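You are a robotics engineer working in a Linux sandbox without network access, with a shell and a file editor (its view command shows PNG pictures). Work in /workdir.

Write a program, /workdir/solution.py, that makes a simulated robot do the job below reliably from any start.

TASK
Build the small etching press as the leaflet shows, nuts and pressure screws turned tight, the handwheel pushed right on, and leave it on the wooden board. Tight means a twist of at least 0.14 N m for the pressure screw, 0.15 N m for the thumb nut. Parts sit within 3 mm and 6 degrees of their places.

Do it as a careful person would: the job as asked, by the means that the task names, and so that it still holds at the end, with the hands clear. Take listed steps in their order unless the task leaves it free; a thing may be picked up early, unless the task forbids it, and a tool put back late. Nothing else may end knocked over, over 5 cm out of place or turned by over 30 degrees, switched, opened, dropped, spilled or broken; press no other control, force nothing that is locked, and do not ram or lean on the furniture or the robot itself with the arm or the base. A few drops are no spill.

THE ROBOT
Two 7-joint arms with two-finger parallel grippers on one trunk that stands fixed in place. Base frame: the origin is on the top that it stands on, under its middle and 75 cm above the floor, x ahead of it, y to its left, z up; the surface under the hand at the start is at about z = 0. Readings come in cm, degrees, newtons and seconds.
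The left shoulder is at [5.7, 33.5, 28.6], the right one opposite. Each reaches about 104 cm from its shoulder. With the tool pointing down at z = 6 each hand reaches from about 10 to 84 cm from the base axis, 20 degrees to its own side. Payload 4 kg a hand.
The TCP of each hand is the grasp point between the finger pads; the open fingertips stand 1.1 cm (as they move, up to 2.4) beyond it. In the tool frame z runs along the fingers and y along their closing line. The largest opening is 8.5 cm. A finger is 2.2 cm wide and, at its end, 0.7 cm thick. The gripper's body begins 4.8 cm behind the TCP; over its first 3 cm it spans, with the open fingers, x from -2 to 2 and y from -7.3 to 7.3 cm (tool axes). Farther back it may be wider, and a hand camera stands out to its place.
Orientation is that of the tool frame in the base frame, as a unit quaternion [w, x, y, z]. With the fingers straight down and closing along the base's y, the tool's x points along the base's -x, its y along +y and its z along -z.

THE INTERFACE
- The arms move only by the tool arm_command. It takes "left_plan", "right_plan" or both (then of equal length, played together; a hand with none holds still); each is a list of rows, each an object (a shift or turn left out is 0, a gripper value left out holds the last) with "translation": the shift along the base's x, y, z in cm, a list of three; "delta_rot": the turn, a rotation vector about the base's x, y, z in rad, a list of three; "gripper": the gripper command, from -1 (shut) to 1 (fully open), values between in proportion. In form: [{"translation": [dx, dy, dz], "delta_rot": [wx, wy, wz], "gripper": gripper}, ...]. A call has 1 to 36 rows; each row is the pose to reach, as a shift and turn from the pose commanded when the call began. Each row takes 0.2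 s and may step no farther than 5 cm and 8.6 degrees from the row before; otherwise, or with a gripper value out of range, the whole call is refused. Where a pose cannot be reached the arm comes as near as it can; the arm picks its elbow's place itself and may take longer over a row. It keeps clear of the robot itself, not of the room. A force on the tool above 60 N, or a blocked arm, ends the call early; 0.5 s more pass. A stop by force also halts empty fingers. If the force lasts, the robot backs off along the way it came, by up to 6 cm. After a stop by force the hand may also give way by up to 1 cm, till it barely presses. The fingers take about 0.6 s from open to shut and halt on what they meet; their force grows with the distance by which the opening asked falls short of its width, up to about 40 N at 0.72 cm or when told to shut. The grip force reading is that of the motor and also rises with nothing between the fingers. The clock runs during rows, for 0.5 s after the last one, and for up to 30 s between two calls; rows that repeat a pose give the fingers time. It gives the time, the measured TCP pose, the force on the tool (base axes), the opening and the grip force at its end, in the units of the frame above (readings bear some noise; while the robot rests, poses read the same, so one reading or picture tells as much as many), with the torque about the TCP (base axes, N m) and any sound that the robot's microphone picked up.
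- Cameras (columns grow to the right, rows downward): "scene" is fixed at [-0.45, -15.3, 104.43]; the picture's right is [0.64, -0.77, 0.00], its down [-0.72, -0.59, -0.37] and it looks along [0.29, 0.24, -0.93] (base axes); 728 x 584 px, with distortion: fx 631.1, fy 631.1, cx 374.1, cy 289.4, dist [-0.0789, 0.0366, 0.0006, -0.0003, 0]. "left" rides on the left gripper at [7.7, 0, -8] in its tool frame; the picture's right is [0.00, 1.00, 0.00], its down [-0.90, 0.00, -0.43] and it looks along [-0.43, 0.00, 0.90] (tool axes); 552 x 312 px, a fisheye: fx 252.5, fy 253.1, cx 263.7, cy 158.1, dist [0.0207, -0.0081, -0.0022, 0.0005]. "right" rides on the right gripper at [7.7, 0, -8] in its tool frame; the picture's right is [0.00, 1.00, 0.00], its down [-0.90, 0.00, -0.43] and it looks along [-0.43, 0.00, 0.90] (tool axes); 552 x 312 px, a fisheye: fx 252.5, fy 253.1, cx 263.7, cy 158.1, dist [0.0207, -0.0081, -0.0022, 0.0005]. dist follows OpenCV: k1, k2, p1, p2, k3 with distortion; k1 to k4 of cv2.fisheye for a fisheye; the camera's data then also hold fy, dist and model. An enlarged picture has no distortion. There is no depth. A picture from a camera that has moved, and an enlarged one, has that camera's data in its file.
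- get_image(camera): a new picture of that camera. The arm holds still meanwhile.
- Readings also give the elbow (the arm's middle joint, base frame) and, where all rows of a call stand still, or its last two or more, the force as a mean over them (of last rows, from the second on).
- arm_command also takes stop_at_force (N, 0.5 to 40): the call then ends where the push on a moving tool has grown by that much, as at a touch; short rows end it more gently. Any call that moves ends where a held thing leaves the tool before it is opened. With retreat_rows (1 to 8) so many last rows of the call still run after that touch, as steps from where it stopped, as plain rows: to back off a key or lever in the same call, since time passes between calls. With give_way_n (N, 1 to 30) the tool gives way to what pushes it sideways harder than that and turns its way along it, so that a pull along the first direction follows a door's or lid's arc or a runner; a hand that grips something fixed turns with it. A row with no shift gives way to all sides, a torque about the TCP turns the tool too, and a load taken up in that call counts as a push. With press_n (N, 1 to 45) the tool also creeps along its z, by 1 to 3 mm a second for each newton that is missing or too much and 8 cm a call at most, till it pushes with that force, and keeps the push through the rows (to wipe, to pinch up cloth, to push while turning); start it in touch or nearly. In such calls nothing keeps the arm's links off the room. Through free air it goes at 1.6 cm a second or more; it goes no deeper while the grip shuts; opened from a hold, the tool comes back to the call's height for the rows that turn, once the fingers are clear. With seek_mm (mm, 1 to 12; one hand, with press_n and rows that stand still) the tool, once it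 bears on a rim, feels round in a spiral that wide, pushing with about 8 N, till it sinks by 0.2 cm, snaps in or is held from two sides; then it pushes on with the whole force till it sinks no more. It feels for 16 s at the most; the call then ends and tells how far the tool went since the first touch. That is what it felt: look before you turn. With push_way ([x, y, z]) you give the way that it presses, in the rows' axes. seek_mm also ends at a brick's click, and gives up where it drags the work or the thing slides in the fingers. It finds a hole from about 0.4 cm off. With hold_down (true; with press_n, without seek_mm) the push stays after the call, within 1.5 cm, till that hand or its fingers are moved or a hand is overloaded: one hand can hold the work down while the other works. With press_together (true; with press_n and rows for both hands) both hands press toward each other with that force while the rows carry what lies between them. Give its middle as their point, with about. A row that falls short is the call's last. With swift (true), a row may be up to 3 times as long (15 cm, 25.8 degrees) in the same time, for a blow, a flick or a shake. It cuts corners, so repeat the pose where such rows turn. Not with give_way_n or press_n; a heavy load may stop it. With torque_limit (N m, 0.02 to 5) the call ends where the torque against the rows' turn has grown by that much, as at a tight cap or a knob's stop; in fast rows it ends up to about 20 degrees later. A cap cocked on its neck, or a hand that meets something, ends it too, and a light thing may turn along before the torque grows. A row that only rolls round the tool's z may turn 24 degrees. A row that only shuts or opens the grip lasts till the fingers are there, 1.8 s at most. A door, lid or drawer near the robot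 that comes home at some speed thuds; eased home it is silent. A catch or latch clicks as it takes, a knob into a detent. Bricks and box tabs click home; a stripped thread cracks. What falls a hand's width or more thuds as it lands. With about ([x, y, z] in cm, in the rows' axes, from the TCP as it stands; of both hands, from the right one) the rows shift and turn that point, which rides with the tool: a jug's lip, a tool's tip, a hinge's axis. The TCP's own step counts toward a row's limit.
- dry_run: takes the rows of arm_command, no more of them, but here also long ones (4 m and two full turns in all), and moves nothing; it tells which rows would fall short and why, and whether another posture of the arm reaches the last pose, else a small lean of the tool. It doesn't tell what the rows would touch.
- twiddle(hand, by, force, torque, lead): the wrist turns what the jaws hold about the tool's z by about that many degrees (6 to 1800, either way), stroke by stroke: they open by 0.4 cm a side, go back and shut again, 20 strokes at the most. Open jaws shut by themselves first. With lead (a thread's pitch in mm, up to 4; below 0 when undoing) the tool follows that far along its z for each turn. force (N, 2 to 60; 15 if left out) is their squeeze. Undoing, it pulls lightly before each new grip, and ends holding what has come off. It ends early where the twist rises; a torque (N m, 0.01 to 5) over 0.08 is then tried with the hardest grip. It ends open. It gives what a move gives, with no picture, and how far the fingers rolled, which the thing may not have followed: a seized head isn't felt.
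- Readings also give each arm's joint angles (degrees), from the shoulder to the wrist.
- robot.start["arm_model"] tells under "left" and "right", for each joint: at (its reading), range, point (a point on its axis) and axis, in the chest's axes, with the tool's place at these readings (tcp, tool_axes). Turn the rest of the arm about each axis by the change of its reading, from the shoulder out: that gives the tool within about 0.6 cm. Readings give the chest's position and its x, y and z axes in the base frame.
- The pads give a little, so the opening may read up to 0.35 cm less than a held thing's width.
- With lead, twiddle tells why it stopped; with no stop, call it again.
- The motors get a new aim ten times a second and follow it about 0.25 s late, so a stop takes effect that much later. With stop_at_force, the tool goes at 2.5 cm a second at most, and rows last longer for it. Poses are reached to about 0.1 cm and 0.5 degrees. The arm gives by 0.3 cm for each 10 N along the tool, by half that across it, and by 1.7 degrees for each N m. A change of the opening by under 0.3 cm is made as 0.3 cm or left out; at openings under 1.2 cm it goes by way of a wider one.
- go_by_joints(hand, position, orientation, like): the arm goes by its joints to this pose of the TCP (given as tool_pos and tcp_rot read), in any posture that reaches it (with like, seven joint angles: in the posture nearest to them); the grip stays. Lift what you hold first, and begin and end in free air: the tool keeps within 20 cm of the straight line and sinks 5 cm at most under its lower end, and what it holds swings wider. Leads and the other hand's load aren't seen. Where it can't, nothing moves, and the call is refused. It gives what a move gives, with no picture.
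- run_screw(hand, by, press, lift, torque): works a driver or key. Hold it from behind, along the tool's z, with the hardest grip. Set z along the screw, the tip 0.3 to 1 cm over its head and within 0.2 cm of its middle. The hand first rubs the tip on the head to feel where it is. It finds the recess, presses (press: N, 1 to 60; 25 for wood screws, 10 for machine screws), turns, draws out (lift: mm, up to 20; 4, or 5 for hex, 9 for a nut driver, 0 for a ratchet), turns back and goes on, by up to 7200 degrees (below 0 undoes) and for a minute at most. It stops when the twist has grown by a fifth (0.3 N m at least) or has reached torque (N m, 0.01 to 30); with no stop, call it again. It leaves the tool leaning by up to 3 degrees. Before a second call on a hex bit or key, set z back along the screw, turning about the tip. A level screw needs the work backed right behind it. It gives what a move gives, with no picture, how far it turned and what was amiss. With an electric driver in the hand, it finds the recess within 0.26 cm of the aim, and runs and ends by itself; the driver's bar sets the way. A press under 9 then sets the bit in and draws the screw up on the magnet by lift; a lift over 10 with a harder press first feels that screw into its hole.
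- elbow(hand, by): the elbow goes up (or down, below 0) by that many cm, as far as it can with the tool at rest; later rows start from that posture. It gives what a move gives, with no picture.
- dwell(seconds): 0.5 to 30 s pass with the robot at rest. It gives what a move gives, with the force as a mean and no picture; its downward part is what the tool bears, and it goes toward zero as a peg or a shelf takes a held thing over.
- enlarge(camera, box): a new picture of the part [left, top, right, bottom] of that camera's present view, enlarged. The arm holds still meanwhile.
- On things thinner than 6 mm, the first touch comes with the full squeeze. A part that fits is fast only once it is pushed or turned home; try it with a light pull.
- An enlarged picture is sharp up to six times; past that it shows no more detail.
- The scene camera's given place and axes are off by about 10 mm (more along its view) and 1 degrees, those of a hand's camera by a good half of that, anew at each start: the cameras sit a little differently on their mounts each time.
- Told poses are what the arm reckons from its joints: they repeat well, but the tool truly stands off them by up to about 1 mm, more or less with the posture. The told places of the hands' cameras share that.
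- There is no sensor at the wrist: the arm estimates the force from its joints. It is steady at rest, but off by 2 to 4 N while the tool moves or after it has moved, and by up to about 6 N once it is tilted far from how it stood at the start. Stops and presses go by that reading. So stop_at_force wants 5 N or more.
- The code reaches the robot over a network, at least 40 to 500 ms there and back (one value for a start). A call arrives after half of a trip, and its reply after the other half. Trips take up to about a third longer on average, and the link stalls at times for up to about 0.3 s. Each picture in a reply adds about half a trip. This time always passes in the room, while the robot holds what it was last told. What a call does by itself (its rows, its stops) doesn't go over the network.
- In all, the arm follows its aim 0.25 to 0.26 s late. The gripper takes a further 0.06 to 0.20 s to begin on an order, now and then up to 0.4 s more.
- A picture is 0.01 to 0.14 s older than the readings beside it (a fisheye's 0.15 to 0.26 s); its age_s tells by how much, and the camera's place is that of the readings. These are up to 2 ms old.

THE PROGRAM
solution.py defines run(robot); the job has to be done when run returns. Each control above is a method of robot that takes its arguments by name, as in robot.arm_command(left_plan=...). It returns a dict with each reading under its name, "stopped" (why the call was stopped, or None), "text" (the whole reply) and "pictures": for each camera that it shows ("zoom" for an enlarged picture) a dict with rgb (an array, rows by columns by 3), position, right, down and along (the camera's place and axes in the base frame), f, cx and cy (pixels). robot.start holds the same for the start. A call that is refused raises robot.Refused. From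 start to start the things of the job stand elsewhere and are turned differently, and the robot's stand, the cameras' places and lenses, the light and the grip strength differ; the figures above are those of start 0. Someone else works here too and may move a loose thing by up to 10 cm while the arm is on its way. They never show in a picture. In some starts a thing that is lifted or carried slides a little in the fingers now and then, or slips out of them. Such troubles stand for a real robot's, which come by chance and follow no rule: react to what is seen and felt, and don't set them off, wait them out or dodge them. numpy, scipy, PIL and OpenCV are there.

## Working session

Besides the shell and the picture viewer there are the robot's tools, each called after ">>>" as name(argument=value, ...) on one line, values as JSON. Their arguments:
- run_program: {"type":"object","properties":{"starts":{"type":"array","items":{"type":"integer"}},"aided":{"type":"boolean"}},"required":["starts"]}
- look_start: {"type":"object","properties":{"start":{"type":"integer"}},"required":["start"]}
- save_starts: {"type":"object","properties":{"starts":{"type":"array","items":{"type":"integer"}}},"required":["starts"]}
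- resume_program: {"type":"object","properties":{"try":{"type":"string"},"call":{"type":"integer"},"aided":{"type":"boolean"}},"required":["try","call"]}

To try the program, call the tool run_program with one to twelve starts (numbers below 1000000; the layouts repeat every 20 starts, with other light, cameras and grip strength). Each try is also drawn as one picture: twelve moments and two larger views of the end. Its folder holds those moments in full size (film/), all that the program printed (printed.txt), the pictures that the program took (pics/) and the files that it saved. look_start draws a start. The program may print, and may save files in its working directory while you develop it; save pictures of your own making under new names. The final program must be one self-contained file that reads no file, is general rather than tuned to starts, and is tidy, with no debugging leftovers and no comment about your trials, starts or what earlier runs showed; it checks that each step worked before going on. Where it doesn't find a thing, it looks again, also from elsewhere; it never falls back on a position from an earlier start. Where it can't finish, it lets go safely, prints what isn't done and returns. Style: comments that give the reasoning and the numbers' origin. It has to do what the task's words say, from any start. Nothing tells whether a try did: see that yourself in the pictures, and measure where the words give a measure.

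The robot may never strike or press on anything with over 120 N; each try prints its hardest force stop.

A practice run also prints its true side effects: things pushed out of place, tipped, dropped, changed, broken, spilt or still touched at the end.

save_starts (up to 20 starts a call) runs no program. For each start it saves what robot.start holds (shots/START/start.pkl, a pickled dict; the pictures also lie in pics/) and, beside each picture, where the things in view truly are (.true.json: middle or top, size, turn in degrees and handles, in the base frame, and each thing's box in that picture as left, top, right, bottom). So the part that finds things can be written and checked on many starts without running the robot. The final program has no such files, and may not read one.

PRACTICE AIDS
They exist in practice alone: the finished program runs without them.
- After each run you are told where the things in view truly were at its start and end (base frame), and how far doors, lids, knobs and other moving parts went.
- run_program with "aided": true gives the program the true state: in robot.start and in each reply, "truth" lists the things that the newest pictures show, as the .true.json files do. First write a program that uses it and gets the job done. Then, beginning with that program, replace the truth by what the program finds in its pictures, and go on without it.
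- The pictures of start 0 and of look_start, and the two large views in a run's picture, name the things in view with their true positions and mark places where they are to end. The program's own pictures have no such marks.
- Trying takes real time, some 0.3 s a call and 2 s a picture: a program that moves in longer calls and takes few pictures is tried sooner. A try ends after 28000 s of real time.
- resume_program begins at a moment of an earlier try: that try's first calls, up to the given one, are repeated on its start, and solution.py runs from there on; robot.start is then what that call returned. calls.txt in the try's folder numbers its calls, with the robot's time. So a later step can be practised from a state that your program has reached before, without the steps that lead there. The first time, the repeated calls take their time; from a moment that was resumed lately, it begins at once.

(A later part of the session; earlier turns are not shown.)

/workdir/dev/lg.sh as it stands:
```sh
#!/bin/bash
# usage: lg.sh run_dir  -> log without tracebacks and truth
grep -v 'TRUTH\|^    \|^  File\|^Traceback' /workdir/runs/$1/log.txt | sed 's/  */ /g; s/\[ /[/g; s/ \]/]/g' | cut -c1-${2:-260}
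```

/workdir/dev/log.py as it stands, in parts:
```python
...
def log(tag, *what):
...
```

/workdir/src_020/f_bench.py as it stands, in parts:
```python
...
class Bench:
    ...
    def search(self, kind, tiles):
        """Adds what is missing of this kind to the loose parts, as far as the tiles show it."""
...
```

>>> run_program(starts=[50,51,52,53,54,55,56,57,58,59,61,69], aided=true)

```text
start 50: the program ran to its end; ended at 2482 s after 755 calls; force stops 0; side effects: none; picture: runs/020_start50/film.png
truly, at the start (base frame, cm): small press frame middle [31.8, 16.1, 5.8], turned -90.0 degrees; wooden board top [32.8, 16.1, 0.0], turned -90.0 degrees; bearing block middle [22.8, 30.6, 1.7], turned -90.0 degrees; bearing block middle [22.8, 1.6, 1.7], turned 90.0 degrees; guide roller middle [26.8, 45.1, 2.4], turned -90.0 degrees; bearing block middle [43.6, 11.4, 1.7], turned 130.0 degrees; bearing block middle [29.8, 1.6, 1.7], turned 90.0 degrees; guide roller middle [26.8, 50.1, 2.4], turned -90.0 degrees; lower roller middle [26.8, 38.1, 3.0], turned -90.0 degrees; upper roller middle [27.6, -5.9, 3.4], turned -90.0 degrees; press bed middle [41.3, 39.6, 3.2], turned -90.0 degrees; handwheel middle [23.8, -15.9, 4.9], turned -90.0 degrees; press bridge middle [45.0, -2.3, 2.0], turned -90.0 degrees; press bridge middle [45.0, -13.5, 2.0], turned -90.0 degrees; pressure screw middle [31.8, -12.9, 3.3], turned -90.0 degrees; thumb nut middle [41.3, 4.5, 1.6], turned -51.0 degrees
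truly, at the end (base frame, cm): small press frame middle [32.0, 16.2, 5.8], turned -90.0 degrees; wooden board top [32.8, 16.1, 0.0], turned -90.0 degrees; bearing block middle [37.5, 16.2, 3.1], turned -90.0 degrees; bearing block middle [37.5, 16.2, 7.7], turned 90.0 degrees; guide roller middle [32.0, 22.4, 4.1], turned -90.0 degrees; bearing block middle [26.5, 16.3, 3.1], turned -90.0 degrees; bearing block middle [26.5, 16.2, 7.7], turned 90.0 degrees; guide roller middle [32.0, 10.0, 4.1], turned -90.0 degrees; lower roller middle [32.0, 16.3, 3.5], turned -90.0 degrees; upper roller middle [30.7, 16.2, 7.3], turned -90.0 degrees; press bed middle [32.0, 16.2, 6.0], turned -91.0 degrees; handwheel middle [24.2, 16.3, 7.3], turned -90.0 degrees; press bridge middle [37.6, 16.2, 9.1], turned -90.0 degrees; press bridge middle [26.4, 16.3, 9.1], turned -90.0 degrees; pressure screw middle [26.4, 16.3, 10.9], turned -90.0 degrees; thumb nut middle [26.5, 13.5, 10.1], turned -80.0 degrees
done

start 51: the program ran to its end; ended at 2459 s after 743 calls; force stops 0; side effects: none; picture: runs/020_start51/film.png
truly, at the start (base frame, cm): small press frame middle [31.8, 6.1, 5.8], turned -90.0 degrees; wooden board top [32.8, 6.1, 0.0], turned -90.0 degrees; bearing block middle [22.8, 20.6, 1.7], turned -90.0 degrees; bearing block middle [22.8, -8.4, 1.7], turned 90.0 degrees; guide roller middle [26.8, 35.1, 2.4], turned -90.0 degrees; bearing block middle [44.9, -3.9, 1.7], turned -91.0 degrees; bearing block middle [29.8, -8.4, 1.7], turned 90.0 degrees; guide roller middle [26.8, 40.1, 2.4], turned -90.0 degrees; lower roller middle [26.8, 28.1, 3.0], turned -90.0 degrees; upper roller middle [27.6, -15.9, 3.4], turned -90.0 degrees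; press bed middle [41.3, 29.6, 3.2], turned -90.0 degrees; handwheel middle [23.8, -25.9, 4.9], turned -90.0 degrees; press bridge middle [45.0, -12.3, 2.0], turned -90.0 degrees; press bridge middle [45.0, -23.5, 2.0], turned -90.0 degrees; pressure screw middle [31.8, -22.9, 3.3], turned -90.0 degrees; thumb nut middle [40.0, -9.4, 1.6], turned -90.0 degrees
truly, at the end (base frame, cm): small press frame middle [32.1, 6.2, 5.8], turned -91.0 degrees; wooden board top [32.8, 6.1, 0.0], turned -90.0 degrees; bearing block middle [37.6, 6.1, 3.1], turned -91.0 degrees; bearing block middle [26.6, 6.3, 7.7], turned 89.0 degrees; guide roller middle [32.0, 0.0, 4.1], turned -91.0 degrees; bearing block middle [26.6, 6.3, 3.1], turned -91.0 degrees; bearing block middle [37.6, 6.1, 7.7], turned 89.0 degrees; guide roller middle [32.2, 12.4, 4.1], turned -91.0 degrees; lower roller middle [32.2, 6.2, 3.5], turned -91.0 degrees; upper roller middle [30.8, 6.2, 7.3], turned -91.0 degrees; press bed middle [32.1, 6.3, 6.0], turned -91.0 degrees; handwheel middle [24.3, 6.3, 7.3], turned -91.0 degrees; press bridge middle [26.5, 6.2, 9.1], turned -91.0 degrees; press bridge middle [37.6, 6.1, 9.1], turned -91.0 degrees; pressure screw middle [37.6, 6.1, 10.9], turned -90.0 degrees; thumb nut middle [37.6, 3.4, 10.1], turned -106.0 degrees
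done

start 52: the program ran to its end; ended at 2492 s after 810 calls; force stops 0; side effects: none; picture: runs/020_start52/film.png
truly, at the start (base frame, cm): small press frame middle [31.8, 1.1, 5.8], turned -90.0 degrees; wooden board top [32.8, 1.1, 0.0], turned -90.0 degrees; bearing block middle [22.8, 15.6, 1.7], turned -90.0 degrees; bearing block middle [22.8, -13.4, 1.7], turned 90.0 degrees; guide roller middle [26.8, 30.1, 2.4], turned -90.0 degrees; bearing block middle [29.8, 15.6, 1.7], turned -90.0 degrees; bearing block middle [29.8, -13.4, 1.7], turned 90.0 degrees; guide roller middle [26.8, 35.1, 2.4], turned -90.0 degrees; lower roller middle [26.8, 23.1, 3.0], turned -90.0 degrees; upper roller middle [27.6, -20.9, 3.4], turned -90.0 degrees; press bed middle [41.3, 24.6, 3.2], turned -90.0 degrees; handwheel middle [23.8, -30.9, 4.9], turned -90.0 degrees; press bridge middle [45.0, -17.3, 2.0], turned -90.0 degrees; press bridge middle [45.0, -28.5, 2.0], turned -90.0 degrees; pressure screw middle [31.8, -27.9, 3.3], turned -90.0 degrees; thumb nut middle [40.0, -14.4, 1.6], turned -90.0 degrees
truly, at the end (base frame, cm): small press frame middle [31.9, 1.1, 5.8], turned -90.0 degrees; wooden board top [32.8, 1.1, 0.0], turned -90.0 degrees; bearing block middle [26.4, 1.1, 3.1], turned -90.0 degrees; bearing block middle [26.3, 1.1, 7.7], turned 90.0 degrees; guide roller middle [31.9, -5.2, 4.1], turned -90.0 degrees; bearing block middle [37.4, 1.1, 3.1], turned -90.0 degrees; bearing block middle [37.3, 1.0, 7.7], turned 90.0 degrees; guide roller middle [31.9, 7.2, 4.1], turned -90.0 degrees; lower roller middle [31.9, 1.1, 3.5], turned -90.0 degrees; upper roller middle [30.7, 1.1, 7.3], turned -90.0 degrees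; press bed middle [31.9, 1.0, 6.0], turned -90.0 degrees; handwheel middle [24.2, 1.1, 7.3], turned -90.0 degrees; press bridge middle [37.4, 1.1, 9.1], turned -90.0 degrees; press bridge middle [26.4, 1.1, 9.1], turned -90.0 degrees; pressure screw middle [37.4, 1.1, 10.9], turned -90.0 degrees; thumb nut middle [26.4, -1.6, 10.1], turned -104.0 degrees
done

start 53: the program ran to its end; ended at 2561 s after 779 calls; force stops 0; side effects: none; picture: runs/020_start53/film.png
truly, at the start (base frame, cm): small press frame middle [31.8, 1.1, 5.8], turned -90.0 degrees; wooden board top [32.8, 1.1, 0.0], turned -90.0 degrees; bearing block middle [22.8, 15.6, 1.7], turned -90.0 degrees; bearing block middle [22.8, -13.4, 1.7], turned 90.0 degrees; guide roller middle [26.8, 30.1, 2.4], turned -90.0 degrees; bearing block middle [45.0, -5.4, 1.7], turned -21.0 degrees; bearing block middle [29.8, -13.4, 1.7], turned 90.0 degrees; guide roller middle [26.8, 35.1, 2.4], turned -90.0 degrees; lower roller middle [26.8, 23.1, 3.0], turned -90.0 degrees; upper roller middle [27.6, -20.9, 3.4], turned -90.0 degrees; press bed middle [41.3, 24.6, 3.2], turned -90.0 degrees; handwheel middle [23.8, -30.9, 4.9], turned -90.0 degrees; press bridge middle [45.0, -17.3, 2.0], turned -90.0 degrees; press bridge middle [45.0, -28.5, 2.0], turned -90.0 degrees; pressure screw middle [31.8, -27.9, 3.3], turned -90.0 degrees; thumb nut middle [46.7, -10.5, 1.6], turned -68.0 degrees
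truly, at the end (base frame, cm): small press frame middle [32.0, 1.1, 5.8], turned -90.0 degrees; wooden board top [32.8, 1.1, 0.0], turned -90.0 degrees; bearing block middle [37.5, 1.1, 3.1], turned -91.0 degrees; bearing block middle [37.4, 1.0, 7.7], turned 90.0 degrees; guide roller middle [31.9, -5.1, 4.1], turned -90.0 degrees; bearing block middle [26.5, 1.2, 3.1], turned 89.0 degrees; bearing block middle [26.4, 1.2, 7.7], turned 90.0 degrees; guide roller middle [32.2, 7.3, 4.1], turned -90.0 degrees; lower roller middle [32.0, 1.1, 3.5], turned -91.0 degrees; upper roller middle [30.7, 1.1, 7.3], turned -91.0 degrees; press bed middle [32.1, 1.1, 6.0], turned -90.0 degrees; handwheel middle [24.2, 1.2, 7.3], turned -91.0 degrees; press bridge middle [37.5, 1.1, 9.1], turned -91.0 degrees; press bridge middle [26.4, 1.1, 9.1], turned -91.0 degrees; pressure screw middle [37.5, 1.1, 10.9], turned -89.0 degrees; thumb nut middle [26.4, -1.6, 10.1], turned -102.0 degrees
done

start 54: the program ran to its end; ended at 2441 s after 759 calls; force stops 0; side effects: none; picture: runs/020_start54/film.png
truly, at the start (base frame, cm): small press frame middle [31.8, -3.9, 5.8], turned -90.0 degrees; wooden board top [32.8, -3.9, 0.0], turned -90.0 degrees; bearing block middle [22.8, 10.6, 1.7], turned -90.0 degrees; bearing block middle [22.8, -18.4, 1.7], turned 90.0 degrees; guide roller middle [26.8, 25.1, 2.4], turned -90.0 degrees; bearing block middle [29.8, 10.6, 1.7], turned -90.0 degrees; bearing block middle [29.8, -18.4, 1.7], turned 90.0 degrees; guide roller middle [26.8, 30.1, 2.4], turned -90.0 degrees; lower roller middle [26.8, 18.1, 3.0], turned -90.0 degrees; upper roller middle [27.6, -25.9, 3.4], turned -90.0 degrees; press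 bed middle [41.3, 19.6, 3.2], turned -90.0 degrees; handwheel middle [23.8, -35.9, 4.9], turned -90.0 degrees; press bridge middle [45.0, -22.3, 2.0], turned -90.0 degrees; press bridge middle [45.0, -33.5, 2.0], turned -90.0 degrees; pressure screw middle [31.8, -32.9, 3.3], turned -90.0 degrees; thumb nut middle [40.0, -19.4, 1.6], turned -90.0 degrees
truly, at the end (base frame, cm): small press frame middle [31.9, -3.9, 5.8], turned -90.0 degrees; wooden board top [32.8, -3.9, 0.0], turned -90.0 degrees; bearing block middle [37.4, -3.9, 3.1], turned -90.0 degrees; bearing block middle [37.4, -3.9, 7.7], turned 90.0 degrees; guide roller middle [31.9, 2.3, 4.1], turned -90.0 degrees; bearing block middle [26.4, -3.9, 3.1], turned -90.0 degrees; bearing block middle [26.4, -3.9, 7.7], turned 90.0 degrees; guide roller middle [31.9, -10.1, 4.1], turned -90.0 degrees; lower roller middle [31.9, -3.9, 3.5], turned -90.0 degrees; upper roller middle [30.7, -3.8, 7.3], turned -90.0 degrees; press bed middle [31.9, -3.9, 6.0], turned -91.0 degrees; handwheel middle [24.2, -3.8, 7.3], turned 90.0 degrees; press bridge middle [37.5, -3.9, 9.1], turned -90.0 degrees; press bridge middle [26.4, -3.8, 9.1], turned -90.0 degrees; pressure screw middle [26.4, -3.8, 10.9], turned -90.0 degrees; thumb nut middle [37.4, -1.2, 10.1], turned -89.0 degrees
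thumb nut: a part slipped; looking again
done

start 55: the program ran to its end; ended at 2425 s after 711 calls; force stops 0; side effects: none; picture: runs/020_start55/film.png
truly, at the start (base frame, cm): small press frame middle [31.8, 6.1, 5.8], turned -90.0 degrees; wooden board top [32.8, 6.1, 0.0], turned -90.0 degrees; bearing block middle [22.8, 20.6, 1.7], turned -90.0 degrees; bearing block middle [22.8, -8.4, 1.7], turned 90.0 degrees; guide roller middle [26.8, 35.1, 2.4], turned -90.0 degrees; bearing block middle [29.8, 20.6, 1.7], turned -90.0 degrees; bearing block middle [29.8, -8.4, 1.7], turned 90.0 degrees; guide roller middle [26.8, 40.1, 2.4], turned -90.0 degrees; lower roller middle [26.8, 28.1, 3.0], turned -90.0 degrees; upper roller middle [27.6, -15.9, 3.4], turned -90.0 degrees; press bed middle [41.3, 29.6, 3.2], turned -90.0 degrees; handwheel middle [23.8, -25.9, 4.9], turned -90.0 degrees; press bridge middle [45.0, -12.3, 2.0], turned -90.0 degrees; press bridge middle [45.0, -23.5, 2.0], turned -90.0 degrees; pressure screw middle [31.8, -22.9, 3.3], turned -90.0 degrees; thumb nut middle [40.0, -9.4, 1.6], turned -90.0 degrees
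truly, at the end (base frame, cm): small press frame middle [32.0, 6.1, 5.8], turned -90.0 degrees; wooden board top [32.8, 6.1, 0.0], turned -90.0 degrees; bearing block middle [37.5, 6.0, 3.1], turned -90.0 degrees; bearing block middle [26.5, 6.1, 7.7], turned 90.0 degrees; guide roller middle [32.0, -0.2, 4.1], turned -90.0 degrees; bearing block middle [26.6, 6.1, 3.1], turned -91.0 degrees; bearing block middle [37.5, 6.0, 7.7], turned 89.0 degrees; guide roller middle [32.1, 12.2, 4.1], turned -90.0 degrees; lower roller middle [32.1, 6.1, 3.5], turned -91.0 degrees; upper roller middle [30.8, 6.1, 7.3], turned -90.0 degrees; press bed middle [32.0, 6.0, 6.0], turned -90.0 degrees; handwheel middle [24.3, 6.1, 7.3], turned -90.0 degrees; press bridge middle [37.5, 6.1, 9.1], turned -90.0 degrees; press bridge middle [26.5, 6.1, 9.1], turned -91.0 degrees; pressure screw middle [37.5, 6.1, 10.9], turned -90.0 degrees; thumb nut middle [37.5, 3.3, 10.1], turned -99.0 degrees
done

start 56: the program ran to its end; ended at 2513 s after 712 calls; force stops 0; side effects: none; picture: runs/020_start56/film.png
truly, at the start (base frame, cm): small press frame middle [31.8, 6.1, 5.8], turned -90.0 degrees; wooden board top [32.8, 6.1, 0.0], turned -90.0 degrees; bearing block middle [22.8, 20.6, 1.7], turned -90.0 degrees; bearing block middle [22.8, -8.4, 1.7], turned 90.0 degrees; guide roller middle [26.8, 35.1, 2.4], turned -90.0 degrees; bearing block middle [29.8, 20.6, 1.7], turned -90.0 degrees; bearing block middle [29.8, -8.4, 1.7], turned 90.0 degrees; guide roller middle [26.8, 40.1, 2.4], turned -90.0 degrees; lower roller middle [26.8, 28.1, 3.0], turned -90.0 degrees; upper roller middle [27.6, -15.9, 3.4], turned -90.0 degrees; press bed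 middle [41.3, 29.6, 3.2], turned -90.0 degrees; handwheel middle [23.8, -25.9, 4.9], turned -90.0 degrees; press bridge middle [45.0, -12.3, 2.0], turned -90.0 degrees; press bridge middle [45.0, -23.5, 2.0], turned -90.0 degrees; pressure screw middle [31.8, -22.9, 3.3], turned -90.0 degrees; thumb nut middle [40.0, -9.4, 1.6], turned -90.0 degrees
truly, at the end (base frame, cm): small press frame middle [32.0, 6.1, 5.8], turned -90.0 degrees; wooden board top [32.8, 6.1, 0.0], turned -90.0 degrees; bearing block middle [37.6, 6.1, 3.1], turned -90.0 degrees; bearing block middle [26.5, 6.1, 7.7], turned 90.0 degrees; guide roller middle [32.0, -0.1, 4.1], turned -90.0 degrees; bearing block middle [26.5, 6.1, 3.1], turned -90.0 degrees; bearing block middle [37.5, 6.1, 7.7], turned 90.0 degrees; guide roller middle [32.1, 12.3, 4.1], turned -90.0 degrees; lower roller middle [32.1, 6.1, 3.5], turned -90.0 degrees; upper roller middle [30.9, 6.1, 7.3], turned -90.0 degrees; press bed middle [32.1, 6.0, 6.0], turned -90.0 degrees; handwheel middle [24.4, 6.1, 7.3], turned -90.0 degrees; press bridge middle [37.6, 6.1, 9.1], turned -90.0 degrees; press bridge middle [26.6, 6.0, 9.1], turned -90.0 degrees; pressure screw middle [37.6, 6.1, 10.9], turned -90.0 degrees; thumb nut middle [37.6, 8.8, 10.1], turned -101.0 degrees
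done

start 57: the program ran to its end; ended at 2489 s after 741 calls; force stops 0; side effects: none; picture: runs/020_start57/film.png
truly, at the start (base frame, cm): small press frame middle [31.8, 6.1, 5.8], turned -90.0 degrees; wooden board top [32.8, 6.1, 0.0], turned -90.0 degrees; bearing block middle [22.8, 20.6, 1.7], turned -90.0 degrees; bearing block middle [22.8, -8.4, 1.7], turned 90.0 degrees; guide roller middle [26.8, 35.1, 2.4], turned -90.0 degrees; bearing block middle [29.8, 20.6, 1.7], turned -90.0 degrees; bearing block middle [29.8, -8.4, 1.7], turned 90.0 degrees; guide roller middle [26.8, 40.1, 2.4], turned -90.0 degrees; lower roller middle [26.8, 28.1, 3.0], turned -90.0 degrees; upper roller middle [27.6, -15.9, 3.4], turned -90.0 degrees; press bed middle [41.3, 29.6, 3.2], turned -90.0 degrees; handwheel middle [23.8, -25.9, 4.9], turned -90.0 degrees; press bridge middle [45.0, -12.3, 2.0], turned -90.0 degrees; press bridge middle [45.0, -23.5, 2.0], turned -90.0 degrees; pressure screw middle [31.8, -22.9, 3.3], turned -90.0 degrees; thumb nut middle [40.0, -9.4, 1.6], turned -90.0 degrees
truly, at the end (base frame, cm): small press frame middle [32.3, 6.1, 5.8], turned -90.0 degrees; wooden board top [32.8, 6.1, 0.0], turned -90.0 degrees; bearing block middle [26.8, 6.2, 3.1], turned -90.0 degrees; bearing block middle [26.8, 6.1, 7.7], turned 90.0 degrees; guide roller middle [32.2, -0.1, 4.1], turned -90.0 degrees; bearing block middle [37.8, 6.1, 3.1], turned -90.0 degrees; bearing block middle [37.8, 6.1, 7.7], turned 90.0 degrees; guide roller middle [32.3, 12.3, 4.1], turned -90.0 degrees; lower roller middle [32.3, 6.2, 3.5], turned -90.0 degrees; upper roller middle [31.0, 6.1, 7.3], turned -90.0 degrees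; press bed middle [32.3, 6.1, 6.0], turned -91.0 degrees; handwheel middle [24.5, 6.1, 7.3], turned -90.0 degrees; press bridge middle [26.7, 6.1, 9.1], turned -91.0 degrees; press bridge middle [37.8, 6.1, 9.1], turned -90.0 degrees; pressure screw middle [37.8, 6.1, 10.9], turned -90.0 degrees; thumb nut middle [37.8, 3.4, 10.1], turned -106.0 degrees
done

start 58: the program ran to its end; ended at 2472 s after 710 calls; force stops 0; side effects: none; picture: runs/020_start58/film.png
truly, at the start (base frame, cm): small press frame middle [31.8, 6.1, 5.8], turned -90.0 degrees; wooden board top [32.8, 6.1, 0.0], turned -90.0 degrees; bearing block middle [22.8, 20.6, 1.7], turned -90.0 degrees; bearing block middle [22.8, -8.4, 1.7], turned 90.0 degrees; guide roller middle [26.8, 35.1, 2.4], turned -90.0 degrees; bearing block middle [29.8, 20.6, 1.7], turned -90.0 degrees; bearing block middle [29.8, -8.4, 1.7], turned 90.0 degrees; guide roller middle [26.8, 40.1, 2.4], turned -90.0 degrees; lower roller middle [26.8, 28.1, 3.0], turned -90.0 degrees; upper roller middle [27.6, -15.9, 3.4], turned -90.0 degrees; press bed middle [41.3, 29.6, 3.2], turned -90.0 degrees; handwheel middle [23.8, -25.9, 4.9], turned -90.0 degrees; press bridge middle [45.0, -12.3, 2.0], turned -90.0 degrees; press bridge middle [45.0, -23.5, 2.0], turned -90.0 degrees; pressure screw middle [31.8, -22.9, 3.3], turned -90.0 degrees; thumb nut middle [40.0, -9.4, 1.6], turned -90.0 degrees
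truly, at the end (base frame, cm): small press frame middle [32.0, 6.1, 5.8], turned -90.0 degrees; wooden board top [32.8, 6.1, 0.0], turned -90.0 degrees; bearing block middle [37.5, 6.1, 3.1], turned -91.0 degrees; bearing block middle [26.5, 6.1, 7.7], turned 90.0 degrees; guide roller middle [31.9, -0.1, 4.1], turned -90.0 degrees; bearing block middle [26.5, 6.1, 3.1], turned -90.0 degrees; bearing block middle [37.5, 6.1, 7.7], turned 90.0 degrees; guide roller middle [32.1, 12.3, 4.1], turned -90.0 degrees; lower roller middle [32.0, 6.1, 3.5], turned -90.0 degrees; upper roller middle [30.8, 6.1, 7.3], turned -90.0 degrees; press bed middle [32.1, 6.0, 6.0], turned -91.0 degrees; handwheel middle [24.3, 6.2, 7.3], turned -90.0 degrees; press bridge middle [37.6, 6.0, 9.1], turned -90.0 degrees; press bridge middle [26.5, 6.1, 9.1], turned -91.0 degrees; pressure screw middle [37.6, 6.0, 10.9], turned -89.0 degrees; thumb nut middle [37.5, 8.8, 10.1], turned -104.0 degrees
bridge: a part slipped; looking again
done

start 59: the program ran to its end; ended at 2324 s after 704 calls; force stops 0; side effects: none; picture: runs/020_start59/film.png
truly, at the start (base frame, cm): small press frame middle [31.8, 6.1, 5.8], turned -90.0 degrees; wooden board top [32.8, 6.1, 0.0], turned -90.0 degrees; bearing block middle [22.8, 20.6, 1.7], turned -90.0 degrees; bearing block middle [22.8, -8.4, 1.7], turned 90.0 degrees; guide roller middle [26.8, 35.1, 2.4], turned -90.0 degrees; bearing block middle [29.8, 20.6, 1.7], turned -90.0 degrees; bearing block middle [29.8, -8.4, 1.7], turned 90.0 degrees; guide roller middle [26.8, 40.1, 2.4], turned -90.0 degrees; lower roller middle [26.8, 28.1, 3.0], turned -90.0 degrees; upper roller middle [27.6, -15.9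, 3.4], turned -90.0 degrees; press bed middle [41.3, 29.6, 3.2], turned -90.0 degrees; handwheel middle [23.8, -25.9, 4.9], turned -90.0 degrees; press bridge middle [45.0, -12.3, 2.0], turned -90.0 degrees; press bridge middle [45.0, -23.5, 2.0], turned -90.0 degrees; pressure screw middle [31.8, -22.9, 3.3], turned -90.0 degrees; thumb nut middle [40.0, -9.4, 1.6], turned -90.0 degrees
truly, at the end (base frame, cm): small press frame middle [32.2, 6.2, 5.8], turned -90.0 degrees; wooden board top [32.8, 6.1, 0.0], turned -90.0 degrees; bearing block middle [37.7, 6.1, 3.1], turned -90.0 degrees; bearing block middle [26.7, 6.2, 7.7], turned 90.0 degrees; guide roller middle [32.1, -0.1, 4.1], turned -90.0 degrees; bearing block middle [26.7, 6.2, 3.1], turned -90.0 degrees; bearing block middle [37.7, 6.1, 7.7], turned 90.0 degrees; guide roller middle [32.2, 12.3, 4.1], turned -90.0 degrees; lower roller middle [32.1, 6.2, 3.5], turned -90.0 degrees; upper roller middle [31.0, 6.2, 7.3], turned -90.0 degrees; press bed middle [32.3, 6.1, 6.0], turned -90.0 degrees; handwheel middle [24.5, 6.3, 7.3], turned -90.0 degrees; press bridge middle [26.6, 6.2, 9.1], turned -90.0 degrees; press bridge middle [37.7, 6.2, 9.1], turned -90.0 degrees; pressure screw middle [37.7, 6.2, 10.9], turned -90.0 degrees; thumb nut middle [37.7, 8.8, 10.1], turned -101.0 degrees
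done

start 61: the program ran to its end; ended at 3653 s after 990 calls; force stops 0; side effects: none; picture: runs/020_start61/film.png
truly, at the start (base frame, cm): small press frame middle [26.8, 1.1, 5.8], turned -90.0 degrees; wooden board top [27.8, 1.1, 0.0], turned -90.0 degrees; bearing block middle [17.8, 15.6, 1.7], turned -90.0 degrees; bearing block middle [17.8, -13.4, 1.7], turned 90.0 degrees; guide roller middle [21.8, 30.1, 2.4], turned -90.0 degrees; bearing block middle [24.8, 15.6, 1.7], turned -90.0 degrees; bearing block middle [24.8, -13.4, 1.7], turned 90.0 degrees; guide roller middle [21.8, 35.1, 2.4], turned -90.0 degrees; lower roller middle [21.8, 23.1, 3.0], turned -90.0 degrees; upper roller middle [22.6, -20.9, 3.4], turned -90.0 degrees; press bed middle [36.3, 24.6, 3.2], turned -90.0 degrees; handwheel middle [18.8, -30.9, 4.9], turned -90.0 degrees; press bridge middle [40.0, -17.3, 2.0], turned -90.0 degrees; press bridge middle [40.0, -28.5, 2.0], turned -90.0 degrees; pressure screw middle [26.8, -27.9, 3.3], turned -90.0 degrees; thumb nut middle [33.6, -12.3, 1.6], turned 34.0 degrees
truly, at the end (base frame, cm): small press frame middle [27.0, 1.2, 5.8], turned -90.0 degrees; wooden board top [27.8, 1.1, 0.0], turned -90.0 degrees; bearing block middle [21.5, 1.2, 3.1], turned -90.0 degrees; bearing block middle [32.5, 1.1, 7.7], turned 90.0 degrees; guide roller middle [27.0, -5.1, 4.1], turned -90.0 degrees; bearing block middle [32.5, 1.1, 3.1], turned -90.0 degrees; bearing block middle [21.5, 1.2, 7.7], turned 90.0 degrees; guide roller middle [27.0, 7.3, 4.1], turned -90.0 degrees; lower roller middle [27.0, 1.2, 3.5], turned -90.0 degrees; upper roller middle [25.8, 1.2, 7.3], turned -91.0 degrees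; press bed middle [27.0, 1.1, 6.0], turned -90.0 degrees; handwheel middle [19.3, 1.3, 7.3], turned -90.0 degrees; press bridge middle [21.5, 1.2, 9.1], turned -91.0 degrees; press bridge middle [32.6, 1.2, 9.1], turned -90.0 degrees; pressure screw middle [32.6, 1.2, 10.9], turned -90.0 degrees; thumb nut middle [32.5, -1.6, 10.1], turned 14.0 degrees
done

start 69: the program ran to its end; ended at 2509 s after 716 calls; force stops 0; side effects: none; picture: runs/020_start69/film.png
truly, at the start (base frame, cm): small press frame middle [26.8, 16.1, 5.8], turned -90.0 degrees; wooden board top [27.8, 16.1, 0.0], turned -90.0 degrees; bearing block middle [17.8, 30.6, 1.7], turned -90.0 degrees; bearing block middle [17.8, 1.6, 1.7], turned 90.0 degrees; guide roller middle [21.8, 45.1, 2.4], turned -90.0 degrees; bearing block middle [24.8, 30.6, 1.7], turned -90.0 degrees; bearing block middle [24.8, 1.6, 1.7], turned 90.0 degrees; guide roller middle [21.8, 50.1, 2.4], turned -90.0 degrees; lower roller middle [21.8, 38.1, 3.0], turned -90.0 degrees; upper roller middle [22.6, -5.9, 3.4], turned -90.0 degrees; press bed middle [36.3, 39.6, 3.2], turned -90.0 degrees; handwheel middle [18.8, -15.9, 4.9], turned -90.0 degrees; press bridge middle [40.0, -2.3, 2.0], turned -90.0 degrees; press bridge middle [40.0, -13.5, 2.0], turned -90.0 degrees; pressure screw middle [26.8, -12.9, 3.3], turned -90.0 degrees; thumb nut middle [33.6, 3.6, 1.6], turned 143.0 degrees
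truly, at the end (base frame, cm): small press frame middle [27.0, 16.1, 5.8], turned -90.0 degrees; wooden board top [27.8, 16.1, 0.0], turned -90.0 degrees; bearing block middle [21.5, 16.1, 3.1], turned -90.0 degrees; bearing block middle [32.5, 16.1, 7.7], turned 90.0 degrees; guide roller middle [27.1, 22.3, 4.1], turned -90.0 degrees; bearing block middle [32.5, 16.1, 3.1], turned -90.0 degrees; bearing block middle [21.5, 16.1, 7.7], turned 90.0 degrees; guide roller middle [27.0, 9.9, 4.1], turned -90.0 degrees; lower roller middle [27.0, 16.1, 3.5], turned -90.0 degrees; upper roller middle [25.7, 16.1, 7.3], turned -90.0 degrees; press bed middle [27.0, 16.0, 6.0], turned -90.0 degrees; handwheel middle [19.2, 16.1, 7.3], turned 89.0 degrees; press bridge middle [32.5, 16.1, 9.1], turned -91.0 degrees; press bridge middle [21.4, 16.1, 9.1], turned -90.0 degrees; pressure screw middle [32.5, 16.1, 10.9], turned -90.0 degrees; thumb nut middle [21.5, 13.4, 10.1], turned 142.0 degrees
done
```

```bash
cd /workdir && cat > dev/sum.py <<'E'
import re,sys,glob
for d in sorted(glob.glob(f'/workdir/runs/{sys.argv[1]}_start*')):
    ev={}; k=None
    for l in open(d+'/log.txt'):
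        l=re.sub(r' +',' ',l).replace('[ ','[')
        if l.startswith('STATE'): k=int(l.split()[1])
        m=re.match(r'\[\d+\|\d+s\] (\w+)',l); tag=m[1] if m else ('REFUSED' if l.startswith('REFUSED') else 'short' if 'out of reach' in l else None)
        if tag=='measure':
            mm=re.search(r'\] ([\d.]+) \[',l)
            if mm and float(mm[1])<.65: tag='lowmatch'
        if tag=='plan' and 'DETOUR' in l: tag='DETOUR'
        if tag: ev.setdefault(k,[]).append(tag)
    out=[]
    for k,t in ev.items():
        x=[f'{n}{t.count(n) if t.count(n)>1 else ""}' for n in ('sought','missed','gone','MISHAP','REFUSED','short','DETOUR','lowmatch') if n in t]
        if t.count('shut')>1: x.append(f"shut{t.count('shut')}")
        if t.count('held')>1: x.append(f"held{t.count('held')}")
        if t.count('turned')>5: x.append(f"turned{t.count('turned')}")
        if t.count('pressed')>(k in (7,8)): x.append(f"pressed{t.count('pressed')}")
        if t.count('pushed')>1: x.append(f"pushed{t.count('pushed')}")
        if t.count('hex')>1: x.append(f"hex{t.count('hex')}")
        if k is None and t.count('survey')>4: x.append(f"survey{t.count('survey')}")
        if x: out.append(f'{k}:'+','.join(x))
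    print(d.split('start')[-1],' '.join(out))
E
python3 dev/sum.py 020
```

```text
50 1:sought 7:sought 13:turned6 14:shut3,turned8 15:shut2,turned7 17:sought
51 8:sought 9:sought 11:turned6 14:shut2,turned7 15:shut3 17:sought,REFUSED2,short2
52 0:sought 1:sought 6:REFUSED2,short2 7:missed,REFUSED,short 8:gone,DETOUR,shut2,held2 9:held2,pressed1 13:shut3,turned9 17:REFUSED5,short5
53 1:sought,shut2 6:REFUSED2,short2 7:sought,REFUSED2,short2 8:sought 10:sought 13:shut4,turned10 17:sought,REFUSED5,short5
54 0:sought 1:sought 7:sought 8:sought 9:pressed2 13:MISHAP,shut3,turned7
55 1:sought 9:pressed2 13:shut2,turned7 17:sought,REFUSED2,short2
56 0:shut2 9:sought 12:missed,gone 17:sought,REFUSED2,short2
57 1:sought,shut3 8:sought 17:sought,REFUSED2,short2,pushed2
58 8:sought 10:MISHAP,shut2 16:turned6 17:sought,REFUSED2,short2
59 7:sought 17:sought,REFUSED2,short2,pushed2
61 6:REFUSED2,short2 7:sought,REFUSED2,short2 8:sought,REFUSED2,short2 9:gone,REFUSED,short 15:REFUSED2,short2,shut4,turned11 16:REFUSED2,short2,turned9 17:sought,REFUSED7,short7
69 1:sought,DETOUR,shut2,held2 3:lowmatch2 4:REFUSED2,short2 7:sought 8:sought 17:sought
```

View /workdir/runs/020_start61/film.png

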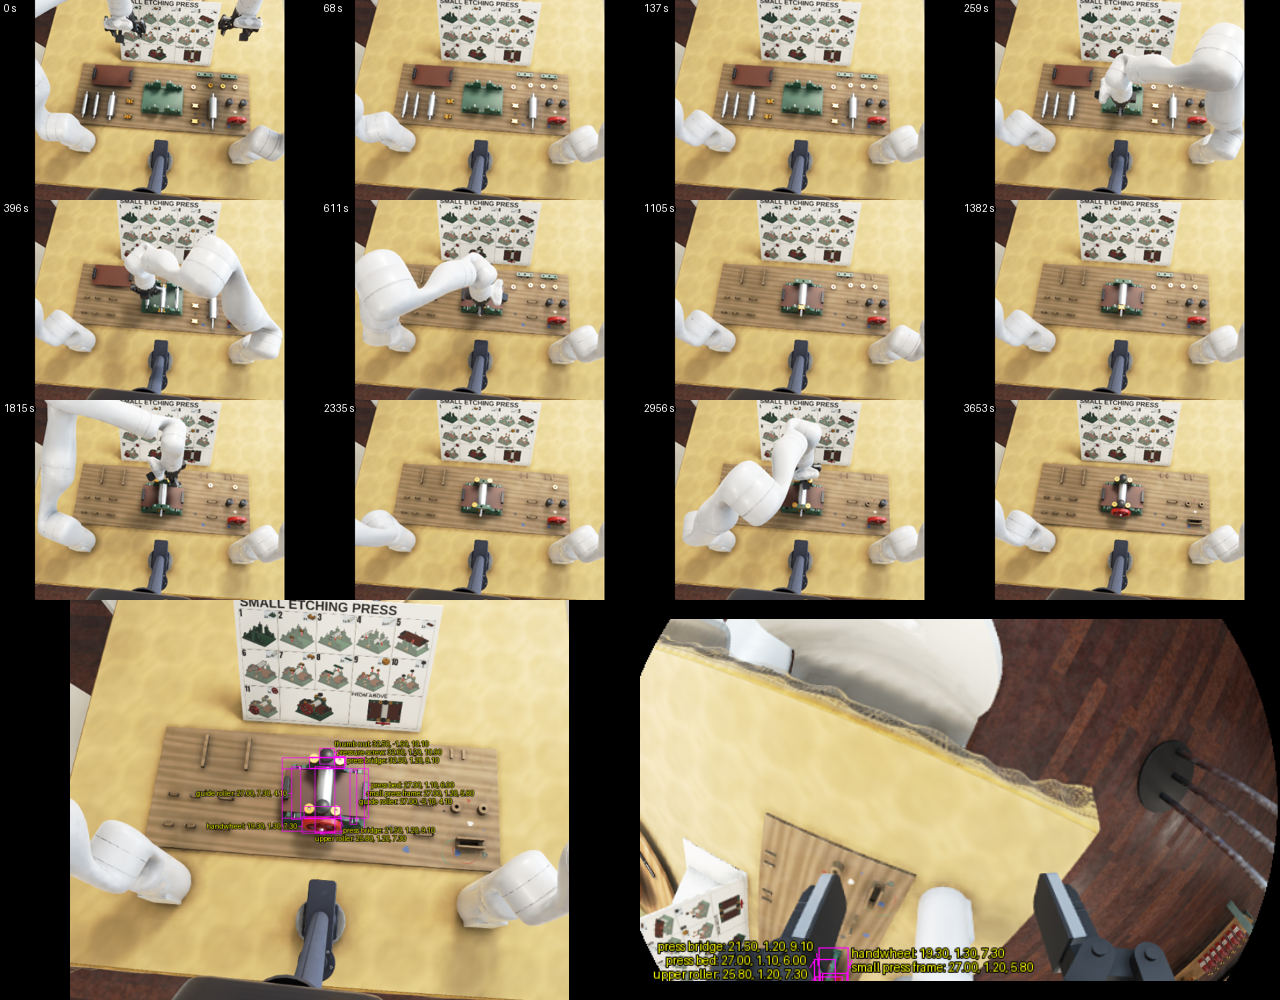

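```bash
cd /workdir && cat > dev/step.sh <<'E'
#!/bin/bash
# usage: step.sh run k [width]
/workdir/dev/lg.sh $1 400 | sed -n "/^STATE $2 /,/^STATE $(($2+1)) /p" | grep -v 'STEP None\|STATE' | sed 's/ M \[[^]]*\]//; s/; the commanded pose.*//; s/the force on the tool changed by as much as was asked/force/' | cut -c1-${3:-190}
E
chmod +x dev/step.sh; dev/step.sh 020_start53 13 | grep -v ' frame \| off ' | head -48
```

```text
[461|1182s] plan thumb nut 1.010 right [37.264 -12.645 3.68] [0.02 0. -96.22] 0.600
[465|1190s] take [37.36 -12.604 0.927] [-0.12 0.01 5.81] -> v055_take
[469|1197s] shut right [37.36 -12.66 3.69] [-0.26 0.13 -98.92] F [0.1 0.2 1.3] w 2.050 30.800
[474|1203s] held [26.317 3.87 12.103] [-0.38 -0.73 -120.52] 0.765 slid [0.053 0.011 -0.015] [-0.09 -0.41 -0.] -> v056_held
 <481 arm_command> stopped in row 6 (right hand): force
[481|1210s] in 0.64 right [26.28 3.74 12.94] [-0.13 0.4 -105.53] F [-1.2 -0.2 1.6] w 2.050 30.700
 <482 twiddle> fingers rolled: 705.0 | strokes: 5
[483|1262s] measure [26.308 3.754 9.962] [-0.01 -0.13 14.67] 0.947 [-5.491 2.681 9.067] [-0.04 -0.13 14.89] -> v057_measure
[483|1262s] turned 705 705.0 False 0.43 14.9 right [26.3 3.83 12.77] [-0.13 -0.89 89.27] F [-0.8 -0.2 2.] w 3.160 0.100
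 <485 twiddle> fingers rolled: 705.0 | strokes: 5
[486|1325s] measure [26.314 3.748 9.778] [-0.07 -0.2 -0.07] 0.951 [-5.485 2.675 8.883] [-0.1 -0.21 0.15] -> v058_measure
[486|1325s] turned 705 705.0 False 0.24 0.1 right [26.32 3.8 12.53] [0.53 0.13 103.65] F [0.4 -0.5 1.1] w 3.160 0.000
 <488 twiddle> fingers rolled: 705.0 | strokes: 5
[489|1388s] measure [26.332 3.72 9.597] [0.11 0.17 16.03] 0.989 [-5.466 2.647 8.702] [0.08 0.17 16.25] -> v059_measure
[489|1388s] turned 705 705.0 False 0.06 -13.7 right [26.35 3.78 12.39] [0.55 0.83 119.17] F [-1.4 0. 0.5] w 3.160 0.100
 <491 twiddle> fingers rolled: 165.0 | strokes: 2
[492|1409s] measure [26.314 3.737 9.585] [0.06 -0.14 18.91] 0.941 [-5.485 2.664 8.69] [0.03 -0.14 19.13] -> v060_measure
[492|1409s] turned 165 165.0 False 0.05 -10.9 right [26.31 3.69 12.35] [0.12 -0.25 75.62] F [-0.1 -0.4 0.2] w 3.160 0.100
[498|1416s] measure [26.299 3.742 9.586] [0.27 0.1 19.43] 0.963 [-5.542 2.656 8.689] [0.24 0.13 19.59] -> v061_measure
[505|1430s] shut right [26.3 3.72 12.38] [0.38 0.25 -85.54] F [-0.8 -1.4 2.5] w 2.050 30.300
 <506 twiddle> fingers rolled: 135.0 | strokes: 3
[507|1449s] measure [26.334 3.757 9.566] [-0.02 0.31 -11.96] 0.958 [-5.508 2.671 8.669] [-0.05 0.32 -11.8] -> v062_measure
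[507|1449s] turned 135 135.0 False 0.03 -11.8 right [26.37 3.75 12.32] [-0.15 -0.29 136.46] F [-1.8 -1. 1.4] w 3.040 0.000
 <509 twiddle> fingers rolled: 17.0 | strokes: 2 | stopped: the twist at the wrist rose to the torque asked for
[510|1464s] measure [26.315 3.747 9.567] [-0.1 0.22 -12.5] 0.993 [-5.527 2.66 8.671] [-0.14 0.23 -12.33] -> v063_measure
[510|1464s] turned 75 17.0 True 0.03 -12.4 right [26.33 3.75 12.31] [0.14 -0.14 117.48] F [-1.3 -0.1 1.3] w 3.160 0.100
[516|1470s] measure [26.288 3.796 9.559] [-0.06 0.32 -12.44] 0.984 [-5.522 2.675 8.648] [-0.1 0.34 -12.27] -> v064_measure
[523|1484s] shut right [26.31 3.81 12.28] [0. 0.13 -87.57] F [-3. -1. 2.6] w 2.050 30.600
 <524 twiddle> fingers rolled: 75.0 | strokes: 2
[525|1492s] measure [26.344 3.779 9.527] [0.06 -0.17 15.36] 0.925 [-5.467 2.658 8.616] [0.02 -0.15 15.53] -> v065_measure
[525|1492s] turned 75 75.0 False 0.00 -14.4 right [26.26 3.76 12.25] [0.16 0. -162.17] F [-1.2 -1. 1.2] w 3.070 0.000
 <527 twiddle> fingers rolled: 22.0 | strokes: 2 | stopped: the twist at the wrist rose to the torque asked for
[528|1507s] measure [26.331 3.788 9.545] [-0.06 0.05 15.37] 0.905 [-5.48 2.668 8.634] [-0.1 0.07 15.53] -> v066_measure
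[528|1507s] turned 75 22.0 True 0.00 -14.4 right [26.33 3.8 12.26] [-0. 0. 175.87] F [-0.9 -0.1 0.2] w 3.130 0.200
[534|1513s] measure [26.288 3.782 9.488] [-0.06 0.15 16.05] 0.967 [-5.551 2.728 8.525] [-0.11 0.17 16.33] -> v067_measure
[541|1524s] shut right [26.23 3.93 12.11] [-0. 0. 121.43] F [-1.6 -0.8 2.5] w 2.050 30.700
 <542 twiddle> fingers rolled: 29.0 | strokes: 2 | stopped: the twist at the wrist rose to the torque asked for
[543|1538s] measure [26.29 3.802 9.528] [-0.44 0.06 15.11] 0.986 [-5.549 2.748 8.564] [-0.49 0.08 15.39] -> v068_measure
[543|1538s] turned 75 29.0 True 0.00 -14.3 right [26.31 3.94 12.] [0.13 -0.38 85.3] F [-0.8 0. 0.9] w 3.130 0.000
 <545 twiddle> fingers rolled: 75.0 | strokes: 3
[546|1564s] measure [26.314 3.797 9.529] [-0.33 0.01 13.76] 0.984 [-5.524 2.743 8.564] [-0.38 0.04 14.04] -> v069_measure
[546|1564s] turned 75 75.0 False 0.00 14.2 right [26.3 3.79 12.23] [-0. 0. 59.9] F [-0.6 -0.5 0.5] w 3.040 0.000
[552|1571s] measure [26.274 3.757 9.637] [-0.07 -0.28 12.16] 0.991 [-5.535 2.662 8.737] [-0.07 -0.27 12.36] -> v070_measure
```

```bash
cd /workdir && grep -n "def tighten" -A26 runs/020_start53/solution.py | grep -n "stood\|return" ; dev/step.sh 020_start53 13 | sed -n '/^\[492/,/^\[505/p'; grep -n "def check" -A17 src/g_job.py; for r in 50:14 50:15 51:14 51:15 52:13 55:13 61:15; do echo == $r; dev/step.sh 020_start${r%:*} ${r#*:} | grep 'measure\|turned\|shut' | sed 's/ \(left\|right\) .*//; s/measure \[[^]]*\] \[[^]]*\]/m/; s/-> .*//' | tail -n +7 | head -12 | cut -d' ' -f2- | tr '\n' ';' ; echo; done
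```

```text
12:1475-                return False
15:1478-            stood = len(facings) > 1 and abs(wrap(facings[-1] - facings[-2], 30)) < 5
17:1480-            if stood and lacking < 0.12 and (tight or abs(wrap(rolled, 30)) > 10):
18:1481-                return True
22:1485-        return False
[492|1409s] measure [26.314 3.737 9.585] [0.06 -0.14 18.91] 0.941 [-5.485 2.664 8.69] [0.03 -0.14 19.13] -> v060_measure
[492|1409s] turned 165 165.0 False 0.05 -10.9 right [26.31 3.69 12.35] [0.12 -0.25 75.62] F [-0.1 -0.4 0.2] w 3.160 0.100
[497|1416s] frame [31.835 1.081 0.886] [0.03 -0.02 -0.16] 0.832
[498|1416s] measure [26.299 3.742 9.586] [0.27 0.1 19.43] 0.963 [-5.542 2.656 8.689] [0.24 0.13 19.59] -> v061_measure
[505|1430s] shut right [26.3 3.72 12.38] [0.38 0.25 -85.54] F [-0.8 -1.4 2.5] w 2.050 30.300
502:    def check(self, step, here=True):
503-        """Sees that the part sits at its place, and sets it right if it is a little off. Whether
504-        it is in the frame at all."""
505-        for attempt in range(5):
506-            pose = self.locate(step, here and not step.sideways)
507-            if pose is None:
508-                return False
509-            # One view gives a height to about 0.1 cm and a tilt to about 1 degree.
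510-            aside = norm(np.cross((pose - step.seat)[:3, 3], step.way))
511-            errors = aside - step.play, step.lacking(pose) - 0.17, (step.kind.askew(pose, step.seat) - 3.5) / 20
512-            if step.tight and max(errors) < (0.1 if attempt > 1 else 0):
513-                return True
514-            self.set_right(step, pose)
515-            here = True
516-        raise GiveUp(f'a {step.kind.name} does not go home')
517-
518-    def attempt(self, step):
519-        """Moves one part, into the frame or on a detour. Whether the step is done."""
== 50:14
turned 705 705.0 False 0.04 11.2;m 0.975 [-5.461 -2.625 8.673] [-0.34 -0.24 13.39] ;turned 105 48.0 True 0.03 13.4;m 0.946 [-5.515 -2.647 8.695] [-0.35 -0.39 13.93] ;shut;m 0.979 [-5.508 -2.639 8.626] [-0.34 -0.18 11.03] ;turned 165 165.0 False 0.00 11.1;m 0.953 [-5.478 -2.61 8.662] [-0.23 -0.04 10.11] ;turned 75 17.0 True 0.02 10.2;m 0.947 [-5.389 -2.62 8.693] [-0.18 0.17 10.71] ;shut;m 0.956 [-5.442 -2.86 8.625] [-0.13 0.04 9.86] ;
== 50:15
m 0.932 [5.584 0.077 7.884] [0.33 0.1 -0.34] ;turned 705 705.0 False 0.18 -0.3;m 0.893 [5.606 0.066 7.767] [-0.24 -0.13 14.06] ;turned 495 495.0 False 0.07 14.1;m 0.898 [5.598 0.05 7.721] [-0.25 -0.05 -0.42] ;turned 135 135.0 False 0.02 -0.4;m 0.860 [5.599 0.055 7.692] [-0.23 0.01 14.67] ;turned 75 75.0 False 0.00 14.7;m 0.891 [5.604 0.076 7.693] [-0.12 -0.11 30.62] ;turned 75 31.0 True 0.00 0.6;m 0.865 [5.608 0.067 7.694] [-0.23 -0.2 29.88] ;turned 75 1.0 True 0.00 -0.1;
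== 51:14
turned 705 705.0 False 0.03 -14.9;m 0.972 [-5.53 -2.738 8.654] [0.06 -0.18 -12.04] ;turned 75 48.0 True 0.01 -12.0;m 0.981 [-5.594 -2.751 8.629] [-0.08 0.04 -11.58] ;shut;m 0.978 [-5.561 -2.816 8.569] [-0.66 0.03 17.29] ;turned 75 2.0 True 0.00 -13.3;m 0.961 [-5.594 -2.765 8.634] [0.02 -0.62 11.43] ;turned 75 75.0 False 0.00 11.2;m 0.925 [-5.586 -2.776 8.651] [-0.01 -0.54 10.68] ;turned 75 48.0 True 0.01 10.5;m 0.993 [-5.46 -2.715 8.722] [-0.12 0.13 11.52] ;
== 51:15
m 0.959 [5.479 0.009 8.238] [0.27 0.16 14.69] ;turned 705 705.0 False 0.54 14.7;m 0.974 [5.471 -0.013 7.993] [0.23 0.21 0.61] ;turned 705 705.0 False 0.29 0.6;m 0.952 [5.493 -0.036 7.682] [-0.19 -0.09 15.36] ;turned 705 705.0 False 0.00 -14.6;m 0.961 [5.444 0.009 7.736] [0.28 0.3 1.06] ;turned 75 31.0 True 0.04 1.1;m 0.944 [5.478 -0.005 7.757] [0.41 0.13 0.23] ;turned 75 2.0 True 0.06 0.2;m 0.981 [5.496 -0.084 7.733] [0.32 -0.11 0.27] ;
== 52:13
turned 705 705.0 False 0.02 12.2;m 0.969 [-5.55 2.641 8.665] [0.03 0. -8.7] ;turned 75 48.0 True 0.03 -8.7;m 1.000 [-5.56 2.64 8.642] [0.18 -0.06 18.75] ;turned 75 22.0 True 0.00 -11.3;m 1.000 [-5.55 2.67 8.691] [0.28 -0.11 -10.28] ;shut;m 0.945 [-5.477 2.667 8.65] [0.24 -0.02 14.32] ;turned 135 135.0 False 0.01 14.1;m 0.978 [-5.487 2.641 8.648] [0.22 -0.05 13.87] ;turned 75 11.0 True 0.01 13.7;m 0.995 [-5.495 2.619 8.744] [0.32 0.16 14.94] ;
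== 55:13
turned 705 705.0 False 0.05 13.7;m 0.948 [-5.414 2.57 8.671] [0.01 0.19 -5.24] ;turned 105 105.0 False 0.03 -5.2;m 0.977 [-5.454 2.574 8.684] [0.12 0.03 23.36] ;turned 75 75.0 False 0.04 -6.5;m 1.000 [-5.368 2.622 8.864] [0.34 -0.06 -5.79] ;shut;m 0.905 [-5.264 2.576 8.75] [-0.02 0.46 -10.51] ;turned 705 705.0 False 0.11 -10.6;m 0.994 [-5.22 2.604 8.755] [0.07 0.53 17.34] ;turned 345 345.0 False 0.11 -12.5;m 0.995 [-5.483 2.667 8.718] [0.13 0.19 16.76] ;
== 61:15
m 0.920 [0.067 -0.129 3.876] [-0.38 0.21 0.2] ;shut;m 0.973 [5.598 0.103 8.058] [-0.09 0.15 15.25] ;turned 705 705.0 False 0.36 -14.7;m 0.918 [5.622 0.141 7.811] [0.01 0.23 29.6] ;turned 705 705.0 False 0.11 -0.4;m 0.961 [5.54 0.121 7.718] [0.14 0.03 15.02] ;turned 285 285.0 False 0.02 -15.0;m 0.915 [5.519 0.087 7.686] [-0.04 -0.07 0.7] ;turned 75 75.0 False 0.00 0.7;m 0.934 [5.568 0.131 7.659] [0.15 0.03 15.27] ;turned 75 75.0 False 0.00 -14.7;
```

```bash
cd /workdir && sed -n '/def tighten/,/def find_flats/p' runs/020_start53/solution.py; sed -n '/^\[491\|<49[0-9]/p' runs/020_start53/log.txt | head; sed -n '488,500p' runs/020_start53/calls.txt | cut -c1-200
```

```text
    def tighten(self, arm, step, lacking):
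        """Turns a nut or screw down, two turns at a time. It is tight once it stands at its place
        and the hardest grip, or the twist allowed, turns it no further. Whether it got there."""
        facings = []
        for _ in range(14):
            # The flats repeat every 30 degrees, so it takes an odd number of 15 to see it follow.
            by = 15 + 30 * round(np.clip(lacking / step.pitch * 3600 - 60, 60, 690) / 30)
            rolled, tight = arm.twiddle(by, step.pitch, TWIST)
            lacking = max(0, lacking - rolled / 3600 * step.pitch)
            pose, match = self.measure(arm, step, (lacking, lacking + 0.25))
            if match < 0.6:
                return False
            lacking = max(0, step.lacking(pose))
            facings.append(yaw_of(pose))
            stood = len(facings) > 1 and abs(wrap(facings[-1] - facings[-2], 30)) < 5
            st(arm, f'turned {by} {rolled} {tight} {lacking:.2f} {wrap(facings[-1], 30):.1f}')
            if stood and lacking < 0.12 and (tight or abs(wrap(rolled, 30)) > 10):
                return True
            # The strokes leave the hand a little askew.
            middle = apply(self.frame, (*pose[:2, 3], step.seat[2, 3] + lacking + step.grips[0].pose[2, 3]))
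            arm.settle(tool_pose(*middle, yaw_of(arm.pose @ inv(DOWN))), 0.06)
        return False

    def find_flats(self, step):
   <491 twiddle> fingers rolled: 165.0 | strokes: 2
488 1409.1 s enlarge
489 1410.8 s arm_command
490 1412.1 s arm_command
491 1413.7 s arm_command
492 1415.8 s arm_command
493 1415.9 s enlarge
494 1416.0 s enlarge
495 1418.1 s arm_command
496 1423.8 s arm_command
497 1425.0 s arm_command
498 1426.1 s arm_command
499 1427.0 s arm_command
500 1428.8 s arm_command
```

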